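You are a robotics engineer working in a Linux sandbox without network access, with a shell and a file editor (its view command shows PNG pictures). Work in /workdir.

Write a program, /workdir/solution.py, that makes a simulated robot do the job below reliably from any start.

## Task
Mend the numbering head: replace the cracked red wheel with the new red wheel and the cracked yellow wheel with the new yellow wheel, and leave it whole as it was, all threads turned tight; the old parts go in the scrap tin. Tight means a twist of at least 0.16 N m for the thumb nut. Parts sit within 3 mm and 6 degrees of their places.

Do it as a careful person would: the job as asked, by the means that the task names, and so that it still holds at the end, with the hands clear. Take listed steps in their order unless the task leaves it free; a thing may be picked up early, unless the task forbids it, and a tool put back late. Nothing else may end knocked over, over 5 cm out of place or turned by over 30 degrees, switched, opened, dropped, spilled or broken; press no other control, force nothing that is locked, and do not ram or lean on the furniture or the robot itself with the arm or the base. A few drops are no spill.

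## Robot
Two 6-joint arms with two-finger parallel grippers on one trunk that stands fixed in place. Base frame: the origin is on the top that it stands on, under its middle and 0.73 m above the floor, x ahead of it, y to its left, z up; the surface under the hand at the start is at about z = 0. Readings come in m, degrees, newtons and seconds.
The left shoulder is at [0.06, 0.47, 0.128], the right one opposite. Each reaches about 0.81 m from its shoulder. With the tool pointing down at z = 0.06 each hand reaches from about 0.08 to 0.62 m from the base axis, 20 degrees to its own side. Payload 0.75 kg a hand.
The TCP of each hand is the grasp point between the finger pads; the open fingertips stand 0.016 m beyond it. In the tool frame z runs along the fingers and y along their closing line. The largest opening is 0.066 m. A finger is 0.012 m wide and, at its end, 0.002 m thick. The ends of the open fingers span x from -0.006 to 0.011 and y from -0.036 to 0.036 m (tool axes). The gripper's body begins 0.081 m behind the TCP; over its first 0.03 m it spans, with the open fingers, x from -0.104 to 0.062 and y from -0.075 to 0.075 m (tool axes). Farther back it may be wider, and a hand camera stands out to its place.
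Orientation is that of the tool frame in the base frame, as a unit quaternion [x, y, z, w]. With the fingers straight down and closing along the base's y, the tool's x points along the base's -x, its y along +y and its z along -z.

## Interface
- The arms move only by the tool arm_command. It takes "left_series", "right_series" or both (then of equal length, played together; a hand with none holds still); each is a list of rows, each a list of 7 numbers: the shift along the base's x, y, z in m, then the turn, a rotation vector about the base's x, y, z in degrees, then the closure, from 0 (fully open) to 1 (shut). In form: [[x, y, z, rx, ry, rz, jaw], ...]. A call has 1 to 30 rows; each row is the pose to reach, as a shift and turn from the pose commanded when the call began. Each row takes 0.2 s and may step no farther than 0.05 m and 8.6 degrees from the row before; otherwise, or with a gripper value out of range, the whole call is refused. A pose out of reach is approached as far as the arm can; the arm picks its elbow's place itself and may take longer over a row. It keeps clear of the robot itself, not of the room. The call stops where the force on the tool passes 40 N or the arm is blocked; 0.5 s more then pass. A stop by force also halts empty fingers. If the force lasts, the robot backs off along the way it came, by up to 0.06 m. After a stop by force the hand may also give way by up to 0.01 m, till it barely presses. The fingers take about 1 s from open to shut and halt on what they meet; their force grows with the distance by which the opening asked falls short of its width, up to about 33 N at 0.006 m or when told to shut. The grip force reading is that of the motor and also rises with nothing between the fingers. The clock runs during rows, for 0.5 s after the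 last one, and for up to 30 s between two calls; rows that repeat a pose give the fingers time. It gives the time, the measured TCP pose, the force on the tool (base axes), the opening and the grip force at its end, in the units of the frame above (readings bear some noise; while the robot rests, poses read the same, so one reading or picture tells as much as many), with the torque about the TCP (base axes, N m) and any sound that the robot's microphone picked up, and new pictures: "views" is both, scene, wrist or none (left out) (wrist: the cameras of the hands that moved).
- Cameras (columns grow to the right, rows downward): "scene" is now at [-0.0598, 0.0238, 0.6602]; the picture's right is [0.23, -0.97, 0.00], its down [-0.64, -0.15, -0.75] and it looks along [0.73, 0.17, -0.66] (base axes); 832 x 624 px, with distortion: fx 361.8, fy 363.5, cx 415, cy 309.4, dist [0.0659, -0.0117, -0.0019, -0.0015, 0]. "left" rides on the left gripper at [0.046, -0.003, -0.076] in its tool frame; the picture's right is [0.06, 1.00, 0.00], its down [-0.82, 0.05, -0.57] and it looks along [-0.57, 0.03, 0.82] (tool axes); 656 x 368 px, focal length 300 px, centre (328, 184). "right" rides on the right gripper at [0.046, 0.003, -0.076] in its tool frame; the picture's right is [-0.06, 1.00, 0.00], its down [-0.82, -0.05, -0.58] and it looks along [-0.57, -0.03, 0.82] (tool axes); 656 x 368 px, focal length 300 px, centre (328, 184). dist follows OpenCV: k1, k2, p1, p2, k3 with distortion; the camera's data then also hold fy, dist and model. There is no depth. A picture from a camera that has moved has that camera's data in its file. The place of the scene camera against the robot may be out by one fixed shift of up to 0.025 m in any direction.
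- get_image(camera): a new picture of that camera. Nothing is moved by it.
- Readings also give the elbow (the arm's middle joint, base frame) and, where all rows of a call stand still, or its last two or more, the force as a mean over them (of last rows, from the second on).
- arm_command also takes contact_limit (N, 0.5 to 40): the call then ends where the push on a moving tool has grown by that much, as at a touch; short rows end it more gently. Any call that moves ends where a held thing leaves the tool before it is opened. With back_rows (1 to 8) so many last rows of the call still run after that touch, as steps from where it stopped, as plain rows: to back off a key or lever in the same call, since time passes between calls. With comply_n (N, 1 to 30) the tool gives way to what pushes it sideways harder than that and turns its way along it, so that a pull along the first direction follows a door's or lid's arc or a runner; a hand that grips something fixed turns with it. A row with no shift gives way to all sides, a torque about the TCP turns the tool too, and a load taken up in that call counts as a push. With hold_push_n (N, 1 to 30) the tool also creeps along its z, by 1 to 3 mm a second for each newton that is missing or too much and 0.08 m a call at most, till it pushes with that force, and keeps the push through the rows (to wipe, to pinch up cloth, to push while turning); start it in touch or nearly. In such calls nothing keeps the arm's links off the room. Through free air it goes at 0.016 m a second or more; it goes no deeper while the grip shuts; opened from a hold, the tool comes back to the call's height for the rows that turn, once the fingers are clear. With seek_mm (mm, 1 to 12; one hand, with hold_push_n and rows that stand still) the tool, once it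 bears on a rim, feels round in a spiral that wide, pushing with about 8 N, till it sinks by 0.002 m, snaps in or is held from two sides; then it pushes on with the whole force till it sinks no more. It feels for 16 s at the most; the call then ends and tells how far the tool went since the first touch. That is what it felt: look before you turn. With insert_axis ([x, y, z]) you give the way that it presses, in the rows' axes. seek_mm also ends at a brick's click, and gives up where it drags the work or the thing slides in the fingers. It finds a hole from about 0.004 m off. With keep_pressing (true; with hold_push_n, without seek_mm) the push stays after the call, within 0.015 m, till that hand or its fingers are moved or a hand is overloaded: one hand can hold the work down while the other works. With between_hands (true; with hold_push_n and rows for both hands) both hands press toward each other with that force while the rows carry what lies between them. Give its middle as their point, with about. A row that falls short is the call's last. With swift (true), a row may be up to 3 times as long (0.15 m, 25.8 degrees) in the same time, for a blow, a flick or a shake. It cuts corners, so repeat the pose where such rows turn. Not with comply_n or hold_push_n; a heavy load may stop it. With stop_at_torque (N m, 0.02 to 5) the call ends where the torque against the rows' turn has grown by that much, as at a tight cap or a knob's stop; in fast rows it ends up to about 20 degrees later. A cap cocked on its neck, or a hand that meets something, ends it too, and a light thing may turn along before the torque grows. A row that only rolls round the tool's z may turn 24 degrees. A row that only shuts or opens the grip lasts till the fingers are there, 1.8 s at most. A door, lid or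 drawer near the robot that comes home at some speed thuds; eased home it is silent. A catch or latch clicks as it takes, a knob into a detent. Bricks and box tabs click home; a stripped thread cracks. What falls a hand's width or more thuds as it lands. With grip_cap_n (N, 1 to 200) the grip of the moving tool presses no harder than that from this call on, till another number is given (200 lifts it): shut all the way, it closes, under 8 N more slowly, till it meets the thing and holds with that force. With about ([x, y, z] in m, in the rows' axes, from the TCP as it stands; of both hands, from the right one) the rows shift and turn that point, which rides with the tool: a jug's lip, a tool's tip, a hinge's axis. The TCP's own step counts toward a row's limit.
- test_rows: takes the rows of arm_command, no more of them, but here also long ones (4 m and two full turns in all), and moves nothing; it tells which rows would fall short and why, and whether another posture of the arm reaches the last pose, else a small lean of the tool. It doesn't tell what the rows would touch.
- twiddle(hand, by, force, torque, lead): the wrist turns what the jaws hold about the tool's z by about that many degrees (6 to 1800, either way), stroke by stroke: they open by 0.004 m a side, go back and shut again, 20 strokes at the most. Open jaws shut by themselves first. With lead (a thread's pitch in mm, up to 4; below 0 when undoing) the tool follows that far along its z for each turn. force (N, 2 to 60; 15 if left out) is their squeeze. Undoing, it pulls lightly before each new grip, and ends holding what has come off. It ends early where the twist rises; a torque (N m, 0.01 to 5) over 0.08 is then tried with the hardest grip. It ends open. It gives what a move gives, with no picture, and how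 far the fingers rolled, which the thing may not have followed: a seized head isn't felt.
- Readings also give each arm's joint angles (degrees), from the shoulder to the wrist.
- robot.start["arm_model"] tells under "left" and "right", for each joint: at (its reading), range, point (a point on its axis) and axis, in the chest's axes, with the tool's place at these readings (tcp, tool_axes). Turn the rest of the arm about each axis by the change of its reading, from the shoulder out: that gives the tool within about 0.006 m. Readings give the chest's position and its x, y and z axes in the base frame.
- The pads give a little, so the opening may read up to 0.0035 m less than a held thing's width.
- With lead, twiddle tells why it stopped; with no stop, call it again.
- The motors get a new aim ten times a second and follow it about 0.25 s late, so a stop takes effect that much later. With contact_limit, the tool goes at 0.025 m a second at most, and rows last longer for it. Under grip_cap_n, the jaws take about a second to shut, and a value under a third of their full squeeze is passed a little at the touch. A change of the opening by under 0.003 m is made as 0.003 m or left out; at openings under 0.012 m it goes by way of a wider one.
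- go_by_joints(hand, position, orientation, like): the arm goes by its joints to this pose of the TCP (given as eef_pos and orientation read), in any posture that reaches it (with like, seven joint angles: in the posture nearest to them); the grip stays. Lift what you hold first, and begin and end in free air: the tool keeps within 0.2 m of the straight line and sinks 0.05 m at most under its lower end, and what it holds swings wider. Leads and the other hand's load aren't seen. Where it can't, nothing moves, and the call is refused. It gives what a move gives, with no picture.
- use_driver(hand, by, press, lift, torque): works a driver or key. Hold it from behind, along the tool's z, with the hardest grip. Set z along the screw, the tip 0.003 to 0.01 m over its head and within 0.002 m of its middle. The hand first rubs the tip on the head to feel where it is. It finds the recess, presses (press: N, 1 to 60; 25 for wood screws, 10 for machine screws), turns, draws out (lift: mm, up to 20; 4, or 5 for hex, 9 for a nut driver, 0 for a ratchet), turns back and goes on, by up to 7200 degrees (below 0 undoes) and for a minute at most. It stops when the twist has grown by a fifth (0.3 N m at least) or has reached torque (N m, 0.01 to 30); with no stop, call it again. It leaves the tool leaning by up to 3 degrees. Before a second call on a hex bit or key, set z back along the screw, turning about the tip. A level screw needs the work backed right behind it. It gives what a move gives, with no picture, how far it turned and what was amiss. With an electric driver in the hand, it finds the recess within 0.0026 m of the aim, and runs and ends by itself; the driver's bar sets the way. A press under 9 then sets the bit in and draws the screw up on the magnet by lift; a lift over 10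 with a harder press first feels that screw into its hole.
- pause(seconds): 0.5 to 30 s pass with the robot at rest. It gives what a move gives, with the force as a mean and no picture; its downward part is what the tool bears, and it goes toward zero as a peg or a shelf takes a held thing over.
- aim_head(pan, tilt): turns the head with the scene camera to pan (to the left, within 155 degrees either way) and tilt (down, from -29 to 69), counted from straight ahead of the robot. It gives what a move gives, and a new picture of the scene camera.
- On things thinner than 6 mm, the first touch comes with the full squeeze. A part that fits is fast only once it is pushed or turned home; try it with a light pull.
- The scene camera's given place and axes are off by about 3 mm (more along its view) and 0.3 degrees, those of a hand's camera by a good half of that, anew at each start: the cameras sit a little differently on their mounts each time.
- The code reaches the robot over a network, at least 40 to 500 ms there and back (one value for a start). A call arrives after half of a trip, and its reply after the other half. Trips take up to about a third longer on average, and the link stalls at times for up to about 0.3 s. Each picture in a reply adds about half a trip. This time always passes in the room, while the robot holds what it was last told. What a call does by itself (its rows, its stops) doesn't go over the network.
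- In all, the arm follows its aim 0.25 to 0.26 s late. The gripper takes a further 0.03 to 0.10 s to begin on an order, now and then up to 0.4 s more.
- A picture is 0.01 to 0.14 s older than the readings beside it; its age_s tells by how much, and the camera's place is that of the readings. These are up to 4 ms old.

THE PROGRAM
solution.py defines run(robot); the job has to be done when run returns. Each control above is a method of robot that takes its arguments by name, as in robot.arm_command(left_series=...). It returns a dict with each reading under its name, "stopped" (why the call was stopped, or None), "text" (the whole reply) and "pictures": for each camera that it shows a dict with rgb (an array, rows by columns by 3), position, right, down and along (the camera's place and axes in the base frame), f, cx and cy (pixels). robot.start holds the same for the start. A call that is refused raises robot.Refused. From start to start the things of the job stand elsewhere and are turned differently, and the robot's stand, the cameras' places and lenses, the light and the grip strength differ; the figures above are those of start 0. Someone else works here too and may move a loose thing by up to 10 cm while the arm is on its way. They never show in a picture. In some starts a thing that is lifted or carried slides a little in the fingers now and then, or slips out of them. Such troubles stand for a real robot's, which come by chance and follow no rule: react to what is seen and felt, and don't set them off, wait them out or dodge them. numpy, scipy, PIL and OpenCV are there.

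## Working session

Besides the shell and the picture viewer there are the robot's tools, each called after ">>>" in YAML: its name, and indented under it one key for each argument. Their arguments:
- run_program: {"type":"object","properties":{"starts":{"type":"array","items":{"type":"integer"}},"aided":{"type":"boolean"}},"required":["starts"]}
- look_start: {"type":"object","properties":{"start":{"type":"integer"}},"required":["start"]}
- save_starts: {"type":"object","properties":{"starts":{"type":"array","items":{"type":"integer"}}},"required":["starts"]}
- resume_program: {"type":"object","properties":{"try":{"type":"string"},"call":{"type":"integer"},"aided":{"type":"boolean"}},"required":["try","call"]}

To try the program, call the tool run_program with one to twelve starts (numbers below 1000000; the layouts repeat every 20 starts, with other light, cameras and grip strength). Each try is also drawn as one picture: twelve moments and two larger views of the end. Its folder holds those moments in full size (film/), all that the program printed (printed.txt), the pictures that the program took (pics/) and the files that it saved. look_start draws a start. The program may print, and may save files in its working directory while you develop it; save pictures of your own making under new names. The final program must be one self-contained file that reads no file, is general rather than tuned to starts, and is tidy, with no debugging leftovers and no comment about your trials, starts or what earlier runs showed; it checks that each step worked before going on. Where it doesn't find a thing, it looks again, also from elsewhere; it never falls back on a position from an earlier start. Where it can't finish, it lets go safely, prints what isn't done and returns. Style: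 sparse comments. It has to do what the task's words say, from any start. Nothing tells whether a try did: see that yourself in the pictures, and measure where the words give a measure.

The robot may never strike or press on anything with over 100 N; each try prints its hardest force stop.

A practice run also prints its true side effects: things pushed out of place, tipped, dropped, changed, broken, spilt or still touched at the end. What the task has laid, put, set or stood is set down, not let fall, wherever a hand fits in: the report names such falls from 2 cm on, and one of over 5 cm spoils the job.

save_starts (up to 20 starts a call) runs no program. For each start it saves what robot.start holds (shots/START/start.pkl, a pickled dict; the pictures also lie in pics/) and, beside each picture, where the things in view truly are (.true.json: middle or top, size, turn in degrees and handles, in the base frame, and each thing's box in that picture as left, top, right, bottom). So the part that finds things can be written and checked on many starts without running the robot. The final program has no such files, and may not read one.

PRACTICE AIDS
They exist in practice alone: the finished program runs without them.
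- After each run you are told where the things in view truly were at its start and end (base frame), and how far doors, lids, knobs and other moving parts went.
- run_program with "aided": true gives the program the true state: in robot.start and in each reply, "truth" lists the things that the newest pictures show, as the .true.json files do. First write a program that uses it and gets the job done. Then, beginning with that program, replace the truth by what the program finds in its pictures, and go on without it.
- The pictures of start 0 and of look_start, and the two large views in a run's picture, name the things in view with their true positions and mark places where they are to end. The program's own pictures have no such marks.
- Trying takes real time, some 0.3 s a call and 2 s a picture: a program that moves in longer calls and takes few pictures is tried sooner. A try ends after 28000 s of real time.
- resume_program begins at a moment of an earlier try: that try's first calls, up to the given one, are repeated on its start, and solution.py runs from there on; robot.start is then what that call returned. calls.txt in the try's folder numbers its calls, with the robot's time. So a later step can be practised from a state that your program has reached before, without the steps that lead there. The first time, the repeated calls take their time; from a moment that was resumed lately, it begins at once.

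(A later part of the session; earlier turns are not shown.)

```bash
cd /workdir; ls; wc -l src/*.py; cat src/a_geom.py src/b_vision.py
```

```text
dev
pics
runs
shots
solution.py
src
src_016
src_020
src_021
src_029
src_030
start0
  153 src/a_geom.py
  162 src/b_vision.py
  199 src/c_hand.py
  287 src/d_bench.py
  743 src/e_job.py
   64 src/z_log.py
 1608 total
"""Mends the numbering head: strips it, scraps the cracked wheels and builds it up with the new ones."""
import math
from collections import Counter
from functools import cached_property

import cv2
import numpy as np
from scipy.optimize import least_squares
from scipy.spatial import ConvexHull
from scipy.spatial.transform import Rotation

MM = 0.001
DOWN = np.diag([-1.0, 1.0, -1.0])


class Trouble(Exception):
    """A step did not work out; the job puts things straight and tries it again."""


# Poses are 4 x 4 matrices, angles are in degrees.

def rot(v):
    return Rotation.from_rotvec(v, degrees=True).as_matrix()


def rotvec(R):
    return Rotation.from_matrix(R[:3, :3]).as_rotvec(degrees=True)


def pose(p=(0, 0, 0), R=None):
    T = np.eye(4)
    T[:3, 3] = p
    if R is not None:
        T[:3, :3] = R[:3, :3]
    return T


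def inv(T):
    return pose(-T[:3, :3].T @ T[:3, 3], T[:3, :3].T)


def apply(T, X):
    return np.asarray(X, float) @ T[:3, :3].T + T[:3, 3]


def yawed(a, p=(0, 0, 0)):
    return pose(p, rot([0, 0, a]))


def down(yaw, p=(0, 0, 0)):
    return yawed(yaw, p) @ pose(R=DOWN)


def up(d):
    return pose([0, 0, d])


def wrap(a, period=360):
    return (a + period / 2) % period - period / 2


def heading(T):
    return math.degrees(math.atan2(T[1, 0] - T[0, 1], T[0, 0] + T[1, 1]))


def lean(T):
    return math.degrees(math.acos(min(1.0, abs(T[2, 2]))))


def swing(H):
    """How far a part in the tool's frame is turned from flat about the fingers' closing line."""
    return math.degrees(math.atan2(-H[0, 2], -H[2, 2]))


def levelled(T, pivot=(0, 0, 0)):
    return yawed(heading(T), apply(T, pivot)) @ pose(-np.asarray(pivot))


def apart(A, B):
    return float(np.linalg.norm(A[:2, 3] - B[:2, 3]))


def circle(r, z, n=24, x=0.0, phase=0.0):
    a = np.radians(phase + np.arange(n) * 360 / n)
    return np.c_[x + r * np.cos(a), r * np.sin(a), np.full(n, z)]


class Solid:
    """A convex body, given by its corners in mm."""

    def __init__(self, points):
        self.points = P = np.asarray(points, float) * MM
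        hull = ConvexHull(P)
        self.planes = np.unique(hull.equations.round(9), axis=0)
        rows = []
        for i, tri in enumerate(hull.simplices):
            for k, j in enumerate(hull.neighbors[i]):
                n1, n2 = hull.equations[i, :3], hull.equations[j, :3]
                if j > i and n1 @ n2 < 0.9999:
                    a, b = np.delete(tri, k)
                    rows.append([P[a], P[b], n1, n2])
        self.a, self.b, self.n1, self.n2 = np.array(rows).transpose(1, 0, 2)
        self.sharp = (self.n1 * self.n2).sum(1) < math.cos(math.radians(50))

    def edges(self, eye):
        f1 = (self.n1 * (eye - self.a)).sum(1) > 0
        f2 = (self.n2 * (eye - self.a)).sum(1) > 0
        seen = (f1 != f2) | (f1 & self.sharp)
        return self.a[seen], self.b[seen]

    def hides(self, X, eye):
        n, d = self.planes[:, :3], self.planes[:, 3] + 0.05 * MM
        u, v = X @ n.T + d, (eye - X) @ n.T
        t = -u / np.where(np.abs(v) < 1e-12, 1e-12, v)
        return np.where(v < 0, t, 0).max(1).clip(0) < np.where(v >= 0, t, 1).min(1)


def lathe(profile, n=24, x=0.0, phase=0.0):
    return Solid(np.vstack([circle(r, z, n, x, phase) for r, z in profile]))


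def disc(r, z, x=0.0):
    return Solid(np.vstack([circle(r, z, 20, x), [[x, 0, z - 0.05]]]))


def box(x0, x1, y, z0, z1, r=0.0):
    bevel = r * np.array([(1, 0, 0), (0, 1, 0), (0, 0, 1), (.71, .71, 0), (.71, 0, .71), (0, .71, .71)])
    corner = np.array([x1 - x0, 2 * y, z1 - z0]) / 2 - r + bevel
    points = np.vstack([corner * [i, j, k] for i in (-1, 1) for j in (-1, 1) for k in (-1, 1)])
    return Solid(np.unique(points, axis=0) + [(x0 + x1) / 2, 0, (z0 + z1) / 2])


# The head's design in mm, z along the shaft and x toward the guide pin. Its scale is measured.

PITCH = 14.0
SHAFT_TOP = 107.1
FRAME = [box(-58.9, 58.9, 42.3, 0, 20, 2), box(-23.6, 40.1, 23, 20, 30),
         lathe([(3.06, 30), (3.06, 97.9), (1.75, 100.2)], 12, x=31.1),
         lathe([(4, 30), (4, 105), (3, SHAFT_TOP)], 12)]


def wheel(z=0.0):
    return [lathe([(22, z), (22, z + 11.55)], 10, phase=18),
            lathe([(10.14, z + 11.55), (10.14, z + 13.6)]), disc(4.1, z + 13.7)]


def plate(z=0.0):
    return [box(-23.6, 40.1, 23, z, z + 10), disc(4.5, z + 10.1), disc(3.6, z + 10.1, 31.1)]


def nut(z=0.0):
    return [lathe([(13.44, z + 4.3), (13.44, z + 15), (13, z + 16)]),
            lathe([(8, z), (8, z + 4.3)]), disc(3.9, z + 16.1)]


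class View:
    """A picture with its camera. Its tone holds log brightness, redness and yellowness."""

    def __init__(self, pic):
        self.rgb, self.f, self.c = pic['rgb'], pic['f'], np.array([pic['cx'], pic['cy']])
        if pic.get('dist') is not None:
            lens, plain = (np.array([[self.f, 0, self.c[0]], [0, fy, self.c[1]], [0, 0, 1]])
                           for fy in (pic['fy'], self.f))
            self.rgb = cv2.undistort(self.rgb, lens, np.array(pic['dist']), None, plain)
        axes = np.c_[pic['right'], pic['down'], pic['along']]
        self.T = pose(pic['position'], Rotation.from_matrix(axes).as_matrix())
        r, g, b = cv2.split(np.log(cv2.GaussianBlur(self.rgb.astype(np.float32), (0, 0), 0.7) + 20))
        self.tone = cv2.merge([(r + g + b) / 3, 1.5 * (r - g), (r + g) / 2 - b])
        self.free = np.ones(self.rgb.shape[:2], np.uint8)

    def project(self, Xc):
        return self.f * Xc[..., :2] / np.maximum(Xc[..., 2:], 1e-3) + self.c

    def pixels(self, X):
        return self.project(apply(inv(self.T), X))

    def is_free(self, uv):
        h, w = self.free.shape
        u, v = np.moveaxis(np.round(uv).astype(int), -1, 0)
        inside = (u > 2) & (u < w - 3) & (v > 2) & (v < h - 3)
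        return inside & (self.free[v.clip(0, h - 1), u.clip(0, w - 1)] > 0)

    def cover(self, polygon):
        mask = cv2.fillPoly(np.zeros_like(self.free), [np.round(polygon).astype(np.int32)], 1)
        self.free = self.free & (1 - cv2.dilate(mask, np.ones((9, 9), np.uint8)))

    def median_tone(self, X):
        uv = self.pixels(X)
        uv = uv[self.is_free(uv)]
        return np.median(sample(self.tone, uv), 0) if len(uv) else np.zeros(3)

    @cached_property
    def grain(self):
        """Each pixel's edge direction, as a vector at twice its angle, about 1 long on a clear edge."""
        gx, gy = (cv2.Sobel(self.tone, cv2.CV_32F, *order) / 8 for order in ((1, 0), (0, 1)))
        xx, yy, xy = (gx * gx).sum(2), (gy * gy).sum(2), (gx * gy).sum(2)
        return cv2.GaussianBlur(np.dstack([xx - yy, 2 * xy]) / (xx + yy + 0.03 ** 2)[..., None], (0, 0), 1.0)


def sample(img, uv):
    flat = uv.astype(np.float32).reshape(uv.shape[0], -1, 2)
    out = cv2.remap(img, flat[..., 0], flat[..., 1], cv2.INTER_LINEAR, borderMode=cv2.BORDER_REPLICATE)
    return out.reshape(uv.shape[:-1] + img.shape[2:])


def outline(view, solids, W, s, gap=3.0):
    """Points on the visible edges of the solids at pose W and scale s, with their pixels and normals."""
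    T = inv(view.T) @ W
    eye = inv(T)[:3, 3] / s
    a, b = (np.vstack(ends) for ends in zip(*(solid.edges(eye) for solid in solids)))
    length = np.linalg.norm(view.project(apply(T, a * s)) - view.project(apply(T, b * s)), axis=1).clip(0, 600)
    run = np.cumsum(length)
    marks = np.arange(gap / 2, run[-1], gap)
    e = np.searchsorted(run, marks)
    D = (b - a)[e]
    X = b[e] - D * ((run[e] - marks) / length[e])[:, None]
    seen = ~np.any([solid.hides(X, eye) for solid in solids], 0)
    X, D = X[seen] * s, D[seen]
    uv = view.project(apply(T, X))
    t = view.project(apply(T, X + 1e-3 * D)) - uv
    t /= np.linalg.norm(t, axis=1, keepdims=True) + 1e-12
    return X, uv, np.c_[-t[:, 1], t[:, 0]]


def edge_peaks(view, uv, n, reach):
    d = np.arange(-reach - 1, reach + 1.1, 0.5)
    line = uv[:, None] + d[:, None] * n[:, None]
    side = 1.5 * np.c_[n[:, 1], -n[:, 0]][:, None]
    p = sum(sample(view.tone, line + k * side) for k in (-1, 0, 1)) / 3
    g = np.linalg.norm(p[:, 2:] - p[:, :-2], axis=2)
    lo, mid, hi = g[:, :-2], g[:, 1:-1], g[:, 2:]
    peak = (mid >= lo) & (mid > hi)
    at = d[2:-2] + 0.25 * (lo - hi) / np.minimum(lo - 2 * mid + hi, -1e-6) * peak
    return at, peak * mid ** 2 / (mid ** 2 + 0.05 ** 2)


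def fit(view, solids, W, s, sd=(0.01, 3.0), reaches=(6, 3), pivot=(0, 0, 0)):
    """Draws the solids onto the picture's edges. sd: how far the pivot may shift and the body turn.

    Returns the pose and the share of the outline that lies on an edge."""
    T = T0 = inv(view.T) @ W @ pose(pivot)
    prior = np.diag(1 / np.r_[np.broadcast_to(sd[0], 3), np.radians(np.broadcast_to(sd[1], 3))] ** 2)
    for reach in reaches:
        X, uv, n = outline(view, solids, W, s)
        free = view.is_free(uv)
        if free.sum() < 20:
            return W, 0.0
        X, uv, n = X[free] - pivot, uv[free], n[free]
        at, strength = edge_peaks(view, uv, n, reach)
        for sigma in np.geomspace(reach / 2, max(reach / 5, 0.7), 6):
            Xc = apply(T, X)
            off = at - ((view.project(Xc) - uv) * n).sum(1)[:, None]
            w = strength * np.exp(-0.5 * (off / sigma) ** 2)
            w /= w.sum(1, keepdims=True) + 0.15
            g = np.c_[n, -(n * Xc[:, :2]).sum(1) / Xc[:, 2]] * (view.f / Xc[:, 2:]) @ T[:3, :3]
            J = np.c_[g, np.cross(X, g)]
            D = inv(T0) @ T
            k = 0.15 / sigma ** 2
            step = np.linalg.solve(k * (J.T * w.sum(1)) @ J + prior,
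                                   k * J.T @ (w * off).sum(1) - prior @ np.r_[D[:3, 3], np.radians(rotvec(D))])
            T = T @ pose(step[:3], rot(np.degrees(step[3:])))
        W = view.T @ T @ inv(pose(pivot))
    return W, float(w.sum(1).mean())


def agreement(view, solids, W, s):
    """How well the picture's edges run along the outline of the solids."""
    _, uv, n = outline(view, solids, W, s, 1.0)
    c, d = n.T
    return float((sample(view.grain, uv) * np.c_[c * c - d * d, 2 * c * d]).sum(1).mean())


def quality(result):
    return result[1]


def search(view, solids, W, s, radius, turns=(0,), paint=None, handicap=None, count=1, stance=pose()):
    """Slides the solids about W in its plane; returns the best places as (score, pose).

    paint: a picture that is 1 where the colour is right, and the points that should show that colour.
    handicap: gives what is taken off the score at each place. stance: how the solids rest on the plane."""
    step = 1.5 * abs((inv(view.T) @ W)[2, 3]) / view.f
    step = max(step, radius / 250)
    half = math.ceil(radius / step)
    K = np.array([[view.f, 0, view.c[0]], [0, view.f, view.c[1]], [0, 0, 1]]) @ inv(view.T)[:3]

    def sweep(img, point):
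        H = K @ np.c_[[step, 0, 0, 0], [0, step, 0, 0], np.r_[point - [half * step, half * step, 0], 1]]
        return cv2.warpPerspective(img, H, (2 * half + 1,) * 2, flags=cv2.INTER_LINEAR | cv2.WARP_INVERSE_MAP)

    grain = np.dstack([view.grain * view.free[..., None], view.free]).astype(np.float32)
    maps, poses = [], [W @ yawed(turn) @ stance for turn in turns]
    for T in poses:
        X, _, n = outline(view, solids, T, s)
        some = np.unique(np.linspace(0, len(X) - 1, 90).astype(int)) if len(X) else []
        total, seen = np.zeros((2, 2 * half + 1, 2 * half + 1), np.float32)
        for point, (c, d) in zip(apply(T, X[some]), n[some]):
            g = sweep(grain, point)
            total += g[..., 0] * np.float32(c * c - d * d) + g[..., 1] * np.float32(2 * c * d)
            seen += g[..., 2]
        score = total / np.maximum(seen, 0.5 * len(some) + 1)
        if paint is not None:
            score *= np.mean([sweep(paint[0], point) for point in apply(T, paint[1])], 0)
        maps.append(score)
    score, turn = np.max(maps, 0), np.argmax(maps, 0)
    y, x = np.mgrid[-half:half + 1, -half:half + 1] * step
    shifts = np.dstack([x, y, 0 * x])
    if handicap is not None:
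        score -= handicap(W[:3, 3] + shifts)
    found = []
    for _ in range(count):
        j, i = np.unravel_index(score.argmax(), score.shape)
        found.append((float(score[j, i]), pose(shifts[j, i]) @ poses[turn[j, i]]))
        cv2.circle(score, (int(i), int(j)), math.ceil(0.02 / step), -1, -1)
    return found
```

```bash
cd /workdir; cat src/c_hand.py src/d_bench.py
```

```text
FINGER = np.array([[12.8, 13.1, -8.7], [8.0, 0.55, 17.1], [-2.2, 0.3, 16.0], [-17.6, 4.5, -28.7]]) * MM
TIP = 0.016
SPAN = 0.066


def gripper(opening):
    """Points on the outside of the fingers, the body and the camera, in the tool's frame."""
    fingers = [[i * x, j * (opening / MM / 2 + y), z] for i in (-1, 0, 1) for j in (-1, 1)
               for x, y, z in ((8, 2, 16), (11, 7, 5), (15, 13, -9), (22, 25, -40), (28, 36, -65))]
    body = [[x, y, -81] for x in np.linspace(-104, 40, 10) for y in np.linspace(-75, 75, 11) if x > -45 or abs(y) < 50]
    rest = [[62, y, -62] for y in (-12, 0, 12)] + [[x, y, -111] for x in (-40, 0, 40) for y in (-105, 105)]
    return np.array(fingers + body + rest) * MM


class Hand:
    """One arm. read is the pose it reports, aim the one it was last sent, T the reading less its known tilt.

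    hold is the pose of the held part in the tool's frame, taken that pose when it was gripped."""

    def __init__(self, robot, side):
        self.robot, self.side = robot, side
        model = robot.start['arm_model'][side]
        shoulder, elbow, wrist = np.array(model['point'])[[1, 3, 5]]
        self.shoulder = shoulder + robot.start['chest position']
        self.arm = np.linalg.norm(elbow - shoulder) + np.linalg.norm(wrist - elbow) - 0.010
        self.length = np.linalg.norm(model['tcp'] - wrist)
        self.note(robot.start)
        self.aim = self.read.copy()
        self.jaw = 0.0
        self.skew = np.eye(3)
        self.mount = inv(self.read) @ View(robot.start['pictures'][side]).T
        self.parked = self.calibrated = self.anchored = False
        self.part = self.hold = self.taken = None
        self.full, self.balks = 0.0, 0

    def note(self, reply):
        mine = {key[len(self.side) + 1:]: value for key, value in reply.items() if key.startswith(self.side)}
        self.read = pose(mine['eef_pos'], Rotation.from_quat(mine['orientation']).as_matrix())
        self.width, self.joints = mine['gripper_width'], list(mine['joint angles'])
        self.force = np.array(mine.get('mean force', mine['contact_force']))
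        self.torque = np.array(mine['wrist_torque'])
        return reply

    def bearing(self, T):
        return math.degrees(math.atan2(T[1, 3] - self.shoulder[1], T[0, 3] - self.shoulder[0]))

    def twist(self, T):
        """The wrist's roll at a pose."""
        return wrap(heading(T[:3, :3] @ DOWN) - self.bearing(T))

    def lack(self, T):
        """How far a pose lies out of reach."""
        return np.linalg.norm(T[:3, 3] - self.length * T[:3, 2] - self.shoulder) - self.arm

    def within_reach(self, T):
        """The pose, leaned outward as little as the arm's reach allows."""
        nod = rot(rot([0, 0, self.bearing(T)]) @ [0, -0.5, 0])
        for _ in range(70):
            if self.lack(T) > 0:
                T = pose(T[:3, 3], nod @ T[:3, :3])
        return T

    @property
    def error(self):
        Z = rot([0, 0, self.bearing(self.read)])
        return Z @ self.skew @ Z.T

    @property
    def T(self):
        return pose(self.read[:3, 3], self.error @ self.read[:3, :3])

    def level(self, upright, trust=1.0):
        """Learns the tilt of the readings from the seen axis of something that stands upright."""
        Z = rot([0, 0, self.bearing(self.read)])
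        self.skew = Z.T @ rot(trust * np.degrees(np.cross(upright, [0, 0, 1]))) @ self.error @ Z

    def off(self, goal):
        goal = self.within_reach(pose(goal[:3, 3], self.error.T @ goal[:3, :3]))
        return goal[:3, 3] - self.read[:3, 3], rotvec(goal[:3, :3] @ self.read[:3, :3].T)

    def shift(self, d=(0, 0, 0), w=(0, 0, 0), step=0.03, turn=8.0, rest=0, **options):
        """Moves the aim; returns why the move was stopped, if it was."""
        d, w = np.array(d, float), np.array(w, float)
        n = math.ceil(max(np.linalg.norm(d) / step, np.linalg.norm(w) / turn, 1e-6))
        if n + rest > 30:
            return (self.shift(d / 2, w / 2, step, turn, **options)
                    or self.shift(d / 2, w / 2, step, turn, rest, **options))
        return self.play([np.r_[d, w] * k / n for k in [*range(1, n + 1), *[n] * rest]], **options)

    def play(self, path, **options):
        rows = [[*map(float, row), self.jaw] for row in path]
        reply = self.note(self.robot.arm_command(**{self.side + '_series': rows}, **options))
        stop, d, w = reply['stopped'], rows[-1][:3], rows[-1][3:6]
        self.anchored &= not any('out of reach' in key for key in reply)
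        self.aim = pose(self.aim[:3, 3] + d, rot(w) @ self.aim[:3, :3])
        if stop:
            self.aim = pose(self.read[:3, 3], self.read if 'measured one' in stop else self.aim)
        log('       aim-read', (self.aim - self.read)[:3, 3] / MM, rotvec(self.aim[:3, :3] @ self.read[:3, :3].T))
        if self.part and (self.width < self.full - 0.008 or 'left the tool' in (stop or '')):
            raise Trouble(f'the {self.part.name} slipped from the fingers')
        if stop and ('passed its limit' in stop or 'blocked' in stop):
            raise Trouble(f'the {self.side} hand ran into something')
        return stop

    def anchor(self):
        """Sends the arm to about where it reads, so that its aim is known and it can roll on the spot."""
        aim = self.within_reach(up(0.008) @ self.read)
        self.note(self.robot.go_by_joints(hand=self.side, position=aim[:3, 3].tolist(), like=self.joints,
                                          orientation=Rotation.from_matrix(aim[:3, :3]).as_quat().tolist()))
        self.aim, self.anchored = aim, True

    def roll(self, by, turn=23.0, **options):
        return self.shift(w=-by * self.aim[:3, 2], turn=turn, **options)

    def wobble(self, by):
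        tilts = (1, 0), (0, 0), (-1, 0), (0, 1), (0, 0), (0, -1), (0, 0)
        self.play([[0, 0, 0, by * x, by * y, 0] for x, y in tilts for _ in range(3 if x or y else 1)])

    def rise(self, z):
        for _ in range(4):
            if self.read[2, 3] < z - 0.008:
                self.shift(*self.off(up(z + 0.008 - self.read[2, 3]) @ self.T))

    def spread(self, width):
        """Sets the opening for the moves that follow."""
        self.jaw = float(np.clip(1 - width / SPAN, 0, 1))

    def open(self, width):
        self.spread(width)
        self.shift()
        if self.width < min(width, SPAN) - 0.003:
            self.shift(rest=1)

    def shut(self, force):
        self.jaw = 1.0
        self.shift(rest=1, grip_cap_n=force)

    def go(self, goal, step=0.04):
        by = self.twist(goal) - self.twist(self.T) + self.bearing(goal) - self.bearing(self.T)
        spare = 8 * max(apart(goal, self.T) / step, 4)
        if abs(by) > spare:
            self.roll(np.clip(by, -165 - self.twist(self.T), 165 - self.twist(self.T)))
        return self.shift(*self.off(goal), step=step)

    def settle(self, goal, tol=0.0012, ztol=0.002, wtol=1.5, tries=5):
        """Corrects the aim by the readings until the hand is at the goal. Rising is jerky, so too low is better."""
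        stuck = 0
        for _ in range(tries):
            d, w = self.off(goal)
            level = -ztol < d[2] < 2.2 * ztol
            if level and np.hypot(*d[:2]) < tol and np.linalg.norm(w) < wtol:
                break
            z = self.read[2, 3]
            dz = min(d[2], 0) if level else 0.95 * d[2] + 0.002 * stuck * np.sign(d[2])
            self.shift([*0.85 * d[:2], dz], 0.85 * w, step=0.025)
            if self.force[2] > 10:
                raise Trouble(f'something is in the way of the {self.side} hand')
            stuck = not level and (self.read[2, 3] - z) / d[2] < 0.2

    def fingers(self, view, mount):
        return [view.project(apply(inv(mount), (FINGER + [0, self.width / 2, 0]) * [1, sign, 1])) for sign in (-1, 1)]

    def look(self):
        view = View(self.robot.get_image(camera=self.side)['pictures'][self.side])
        view.T = self.T @ self.mount
        for (c, a, b, d), x in zip(self.fingers(view, self.mount), (-50, 700)):
            view.cover([(x, c[1] - 5), c, a, b, d, b + 4 * (d - b), (x, 900)])
        return view

    def calibrate(self):
        """Finds the camera's true place on the hand from the outline of the fingers."""
        view = self.look()

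        def marks(x):
            out = []
            for line in self.fingers(view, pose(x) @ self.mount):
                for a, b in zip(line, line[1:]):
                    t = (b - a) / np.linalg.norm(b - a)
                    out.append(np.c_[a + np.outer(np.linspace(0.1, 0.85, 20), b - a), [[-t[1], t[0]]] * 20])
            return np.vstack(out)

        def refined(shift):
            def miss(x):
                return ((marks(x) - m)[:, :2] * m[:, 2:]).sum(1) - at[best]

            for reach in (12, 6, 3, 2):
                m = marks(shift)
                at, strength = edge_peaks(view, m[:, :2], m[:, 2:], reach)
                best = np.arange(len(m)), (strength * np.exp(-0.5 * (at / reach) ** 2)).argmax(1)
                shift = least_squares(lambda x: miss(x) * strength[best], shift,
                                      loss='cauchy', f_scale=reach / 4, x_scale=MM).x
            return shift, np.mean(strength[best] * np.exp(-miss(shift) ** 2))

        shift, q = max((refined(np.array([x, 0, z]) * MM) for x in (-3, 0, 3) for z in (-6, -2, 2, 6)), key=quality)
        log('mount', self.side, shift / MM, q)
        self.mount = pose(shift) @ self.mount
        self.calibrated = q > 0.72


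# Hue, its spread and the least saturation, all against the baize.
RED, YELLOW, BLUE, BRASS = (25, 35, 0.6), (92, 44, 0.4), (-128, 40, 0.3), (80, 48, 0.3)
LEANS = 15


class Part:
    """A part of the head; lengths are design mm."""

    def __init__(self, name, shape, seat, colour=None, cracked=False):
        self.name, self.shape, self.seat, self.colour, self.cracked = name, shape, seat, colour, cracked
        self.solids = shape()
        self.over = up(max(solid.points[:, 2].max() for solid in self.solids)) @ pose(R=DOWN)
        # Width between the pads, the fingertips' height and place, points on the top face, grips, symmetry.
        self.width, self.tips, self.x, self.face, self.grips, self.period = {
            wheel: (41.85, 3.5, 0, circle(16, 11.5, 14), range(-162, 180, 36), 36),
            plate: (46, 2.5, 6, circle(14, 10, 10), (180, 0), 360),
            nut: (26.9, 5.5, 0, circle(8.5, 16, 10), range(-162, 180, 36), 1)}[shape]
        self.level, self.turn = seat, 0.0
        self.at = None
        self.oriented = True
        self.overturned = self.on_rim = self.scrapped = False

    @property
    def seated(self):
        return self.shape is nut or abs(self.level - self.seat) < PITCH / 2 and abs(self.turn) < 3.8

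    def grip(self, yaw, s):
        return down(yaw, [self.x * MM * s, 0, self.tips * MM + TIP])

    def opening(self, s):
        return self.width * MM * s + (0.013 if self.shape is nut else 0.018)


def tin(length, width):
    """The four walls of the tin."""
    section = ((0, 21), (1.2, 21), (5, 3.5), (1.5, 0))
    ends = [[[i * (length / 2 - a), j * (width / 2 - 9), z] for a, z in section for j in (-1, 1)] for i in (-1, 1)]
    sides = [[[i * (length / 2 - 9), j * (width / 2 - a), z] for a, z in section for i in (-1, 1)] for j in (-1, 1)]
    return [Solid(points) for points in ends + sides]


def flattened(part):
    """A part that leans on something or stands on its rim is taken as if it lay flat, a little lower."""
    W = up(-0.003 * (lean(part.at) > LEANS)) @ levelled(part.at, [0, 0, 0.006])
    return yawed(math.degrees(math.atan2(part.at[1, 2], part.at[0, 2])) + 18, W[:3, 3]) if part.on_rim else W


def glyph(digit):
    img = cv2.putText(np.zeros((120, 120), np.uint8), str(digit), (20, 100), cv2.FONT_HERSHEY_SIMPLEX, 3.5, 255, 10)
    if digit == 1:
        cv2.line(img, (38, 100), (80, 100), 255, 10)
    x, y, w, h = cv2.boundingRect(img)
    img = cv2.resize(img[y:y + h, x:x + w], (26, 37), interpolation=cv2.INTER_AREA)
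    return cv2.GaussianBlur(np.pad(img, 4).astype(np.float32), (0, 0), 1.5)


def read_digits(view, W, s):
    """The wheel's pose with its 9 toward x, how well the digits match, and the lead over the next reading."""
    u, z = np.mgrid[7.2:-7.3:-0.25, 0:11.6:0.25]
    glyphs = [[ink * glyph(digit) for digit in range(10)] for ink in (1, -1)]
    score, total = np.zeros((2, 10)), 1e-6
    for face in range(10):
        F = W @ yawed(36 * (face + 1))
        X = apply(F, np.dstack([0 * u + 20.9, u, z]) * MM * s)
        eye, uv = view.T[:3, 3] - X.mean((0, 1)), view.pixels(X)
        weight = F[:3, 0] @ eye / np.linalg.norm(eye) - 0.15
        if weight > 0 and view.is_free(uv).all():
            patch = sample(view.rgb, uv)[..., :2].mean(2).astype(np.float32)
            match = [[cv2.matchTemplate(patch, g, cv2.TM_CCOEFF_NORMED).max() for g in row] for row in glyphs]
            score += weight * np.roll(match, -face, 1)
            total += weight
    score = score.max(0) / total
    second, best = np.sort(score)[-2:]
    return W @ yawed(-36 * score.argmax()), best, best - second


def face_map(view, W, s):
    """A grid on a wheel's top face, as complex numbers, and its pixels."""
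    x, y = np.mgrid[-25:25:0.25, -25:25:0.25]
    return x + 1j * y, view.pixels(apply(W, np.dstack([x, y, 0 * x + 11.55]) * MM * s))


def is_cracked(view, W, s):
    grid, uv = face_map(view, W, s)
    red = sample(view.rgb, uv)[..., 0].copy()
    face = (np.abs(np.abs(grid) - 15.8) < 3) & view.is_free(uv)
    lines = (red < 0.85 * cv2.medianBlur(red, 17) - 3) & face
    log('  crack', lines.sum() / (face.sum() + 1))
    return lines.sum() > 0.015 * face.sum()


def squared(view, W, s):
    """A wheel's pose, turned so that its ten sides run along the edges in the picture."""
    grid, uv = face_map(view, W, s)
    gx, gy = np.gradient(cv2.GaussianBlur(sample(view.tone, uv), (0, 0), 2), axis=(0, 1))
    g = ((gx + 1j * gy) ** 2).sum(2)
    radial = np.real(g * np.conj(grid) ** 2) > 0.6 * np.abs(g * grid ** 2)
    g = g[(np.abs(np.abs(grid) - 21.2) < 1.6) & radial & view.is_free(uv)]
    return W @ yawed(np.angle((np.sqrt(np.abs(g)) * np.exp(5j * np.angle(g))).sum(), deg=True) / 10)


class Bench:
    """What lies where, and how to tell it in a picture."""

    def __init__(self):
        self.s = 0.96
        self.white = Part('white wheel', wheel, 30)
        self.old_red = Part('cracked red wheel', wheel, 30 + PITCH, RED, cracked=True)
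        self.blue = Part('blue wheel', wheel, 30 + 2 * PITCH, BLUE)
        self.old_yellow = Part('cracked yellow wheel', wheel, 30 + 3 * PITCH, YELLOW, cracked=True)
        self.plate = Part('end plate', plate, 85.3)
        self.nut = Part('thumb nut', nut, 95.3, BRASS)
        self.red = Part('red wheel', wheel, self.old_red.seat, RED)
        self.yellow = Part('yellow wheel', wheel, self.old_yellow.seat, YELLOW)
        self.red.oriented = self.yellow.oriented = False
        self.stack = [self.white, self.old_red, self.blue, self.old_yellow, self.plate, self.nut]
        self.parts = self.stack + [self.red, self.yellow]
        self.board = self.half = self.head = self.tin = None
        self.tin_size = np.array([128, 86])

    def on_shaft(self, level, turn=0.0):
        return self.head @ yawed(turn, [0, 0, level * MM * self.s])

    def on_board(self, xy, yaw=0.0):
        return yawed(yaw, [xy[0], xy[1], self.head[2, 3]])

    def head_solids(self, count=None):
        return FRAME + [solid for part in self.stack[:count] for solid in part.shape(part.seat if part.seated else part.level)]

    def place(self, part):
        return self.on_shaft(part.level, part.turn) if part in self.stack else flattened(part)

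    def board_points(self, margin, step):
        x, y = (np.arange(margin - half, half - margin, step) for half in self.half)
        return apply(self.board, [[a, b, 0] for a in x for b in y])

    def beyond(self, points):
        """How far points lie outside the board."""
        return (np.abs(apply(inv(self.board), points)[..., :2]) - self.half).max(-1)

    def astray(self, points):
        """How far points lie outside the board and the bare table between it and the robot."""
        return np.minimum(self.beyond(points), self.beyond(points + [0.15, 0, 0]))

    def blank(self, view, solids, W):
        """Takes solids out of what is searched in a picture."""
        uv = view.pixels(apply(W, np.vstack([solid.points for solid in solids]) * self.s))
        view.cover(cv2.convexHull(uv.clip(-9000, 9000).astype(np.float32))[:, 0])

    def in_tin(self, W):
        return bool((np.abs((inv(self.tin) @ W)[:2, 3]) < self.tin_size * MM / 2 - 0.008).all())

    def clearance(self, points, without=None):
        """The least distance of each set of points from the things on the board.

        Low down beside and behind the board, where other things stand, it is taken to be next to none."""
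        things = [(self.head, self.s, FRAME), (self.tin, 1, tin(*self.tin_size))]
        things += [(self.on_shaft(part.level) if part in self.stack else part.at, self.s, part.solids[:1])
                   for part in self.parts if part is not without]
        leeway = np.interp(points[..., 2] - self.head[2, 3], (0.06, 0.13), (0.025, 0.11))
        gap = leeway - self.astray(points)
        gap = np.maximum(gap, 0.004 + gap / 20)
        for W, s, solids in things:
            if W is not None:
                local = apply(inv(W), points)
                for solid in solids:
                    out = np.maximum(solid.points.min(0) * s - local, local - solid.points.max(0) * s)
                    gap = np.minimum(gap, np.linalg.norm(out.clip(0), axis=-1) + out.max(-1).clip(max=0))
        return gap.min(-1)

    def paint(self, view, part):
        """A picture that is 1 where the view has the part's colour. Brass may glare white."""
        _, red, yellow = cv2.split((view.tone - view.median_tone(self.board_points(0.02, 0.015))).astype(np.float32))
        if part.colour is None:
            return (4 - 10 * np.hypot(red, yellow)).clip(0, 1)
        hue, spread, least = part.colour
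        off = np.abs(wrap(np.degrees(np.arctan2(yellow, red)) - hue))
        match = ((spread - off) / 10).clip(0, 1) * (2 * np.hypot(red, yellow) / least - 1).clip(0, 1)
        return np.maximum(match, (part.colour is BRASS) & (view.rgb[..., :2].min(2) > 215))

    def find_board(self, view):
        x, y = np.mgrid[0.08:0.62:0.002, -0.7:0.7:0.002]
        tone = cv2.GaussianBlur(sample(view.tone, view.pixels(np.dstack([x, y, 0 * x + 0.006]))), (0, 0), 1)
        warm, near = tone[..., 1] + tone[..., 2], (abs(x - 0.33) < 0.15) & (abs(y) < 0.55)
        off = tone - np.median(tone[near & (warm < np.percentile(warm[near], 40))], 0)
        grey = (np.hypot(off[..., 1], off[..., 2]) < 0.11) & (abs(off[..., 0]) < 0.6)
        grey = cv2.morphologyEx(grey.astype(np.uint8), cv2.MORPH_OPEN, np.ones((9, 9), np.uint8))
        count, label, stats, _ = cv2.connectedComponentsWithStats(grey)
        if count < 2 or stats[1:, 4].max() < 12000:
            return False
        baize = label == 1 + stats[1:, 4].argmax()
        middle, size, yaw = cv2.minAreaRect(np.c_[x[baize], y[baize]].astype(np.float32) * 1000)
        self.board = yawed(yaw + 90 * (size[0] < size[1]), [middle[0] * MM, middle[1] * MM, 0.006])
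        self.half = np.sort(size)[::-1] * MM / 2 + 0.008
        return True

    def places(self, view, part, near, radius):
        """Likely places of a loose part in a picture, the likeliest first."""
        others = [other.at for other in self.parts if other is not part and other.at is not None]
        for other in self.stack:
            self.blank(view, other.solids, self.on_shaft(other.level))
        turns, stance = range(0, part.period, 12), pose()
        if part.on_rim:
            turns, stance = range(0, 360, 15), pose([-0.008, 0, part.width * MM * self.s / 2], rot([0, 90, 0]))
        found = search(view, part.solids, levelled(near), self.s, radius, turns, (self.paint(view, part), part.face * MM * self.s),
                       lambda points: np.interp(self.astray(points), (0.015, 0.05, 0.13, 0.15), (0, 0.3, 0.3, 1)), 4, stance)
        log('  places', part.name, [(round(a, 2), show(W)[:2]) for a, W in found])
        return [W for score, W in found if score > 0.15 and all(apart(W, other) > 0.025 for other in others)]

    def coloured(self, view, part, W):
        uv = view.pixels(apply(W, part.face * MM * self.s))
        free = view.is_free(uv)
        return (sample(self.paint(view, part), uv) * free).sum() > 0.5 * free.sum()

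    def lacks_hub(self, view, part, W):
        """Whether a coloured wheel shows its plain underside."""
        hub, face = (view.median_tone(apply(W, ring * MM * self.s)) for ring in (circle(7.3, 13.6), part.face))
        return part.shape is wheel and part.colour is not None and np.hypot(*(hub - face)[1:]) < 0.13

    def shows_collar(self, view, part, W):
        """Whether the mouth of the nut's bore stands above its knurled body."""
        if part.shape is not nut:
            return False
        flush, raised = (agreement(view, part.solids[2:], W @ up(z), self.s) for z in (0, 0.0036))
        log('  collar', raised - flush)
        return raised > flush + 0.12

    def refine(self, view, part, starts, tilt=2.0):
        """The best fit of a loose part from several first guesses."""
        pivot = [0, 0, 0.01]
        W, _ = max((fit(view, part.solids, start, self.s, (0.015, (tilt, tilt, 10)), (8, 4, 2), pivot)
                    for start in starts), key=quality)
        return self.polish(view, part, W, 0.01, tilt / 2, pivot)

    def polish(self, view, part, W, shift, tilt, pivot=(0, 0, 0)):
        W, turn = (squared(view, W, self.s), 0.05) if part.shape is wheel and not part.on_rim else (W, 10)
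        solids = part.solids[::2] if self.lacks_hub(view, part, W) else part.solids
        return fit(view, solids, W, self.s, (shift, (tilt, tilt, turn)), (3, 2, 2), pivot)

    def recognise(self, view, part, near, radius):
        """The pose of a loose part in a hand's picture, or None."""
        for guess in self.places(view, part, near, radius):
            W, q = self.refine(view, part, [guess @ yawed(a) for a in (-12, -6, 0, 6, 12, 18)], 6 if part.on_rim else 2)
            if part.shape is wheel and not part.on_rim:
                tipped = [guess @ up(0.006) @ pose(R=rot(rot([0, 0, a]) @ [28, 0, 0])) @ yawed(b, [0, 0, -0.006])
                          for a in range(0, 360, 45) for b in (0, 12, 24)]
                leaning, better = self.refine(view, part, tipped, tilt=10)
                if better > q + 0.08 and lean(leaning) > LEANS:
                    W, q = leaning, better
            trace(view, part.name, part.solids, W, self.s, q, near=near)
            if q > 0.58 and self.coloured(view, part, W) and -0.03 < W[2, 3] - self.head[2, 3] < 0.05:
                return W
        return None

    def see_on_shaft(self, view, part, levels):
        """Measures how high and how turned a part sits on the shaft; False if it is not there."""
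        play = 0.0007, 0.0007, 0.004
        W, _ = max((fit(view, part.solids, self.on_shaft(level, part.turn + turn), self.s, (play, (0.5, 0.5, 8)), (8, 4, 2))
                    for level in levels for turn in (-10, 0, 10)), key=quality)
        W, q = self.polish(view, part, W, play, 0.5)
        trace(view, part.name, part.solids, W, self.s, q)
        if q < 0.48 or apart(W, self.head) > 0.004 or not (part is self.nut or self.coloured(view, part, W)):
            return False
        part.level = (W[2, 3] - self.head[2, 3]) / MM / self.s
        part.turn = wrap(heading(W) - heading(self.head), part.period)
        log('  on shaft', part.name, part.level, part.turn, apart(W, self.head) / MM)
        return True

    def find_tin(self, view):
        """Finds the tin anywhere on the board, and its size."""
        def barred(points):
            return (self.beyond(points) > -0.02) | (np.linalg.norm(points - self.head[:3, 3], axis=-1) < 0.1)

        self.blank(view, self.head_solids(), self.head)
        middle = self.on_board(self.board[:2, 3], heading(self.board))
        found = search(view, tin(*self.tin_size), middle, 1, 0.35, range(0, 180, 10), handicap=barred, count=5)
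        log('  places tin', [(round(a, 2), show(W)[:2]) for a, W in found])
        fits = [(*fit(view, tin(length, width), start, 1, ((0.01, 0.01, 0.001), (0.5, 0.5, 4)), (3, 2)), score, length, width)
                for score, start in found for length in (120, 128, 136) for width in (80, 86, 92)]
        W, q, score, *size = max(fits, key=lambda entry: entry[1] + entry[2])
        trace(view, 'tin', tin(*size), W, 1, q)
        if q + score < 1.08:
            return False
        self.tin, self.tin_size = levelled(W), np.array(size)
        return True
```

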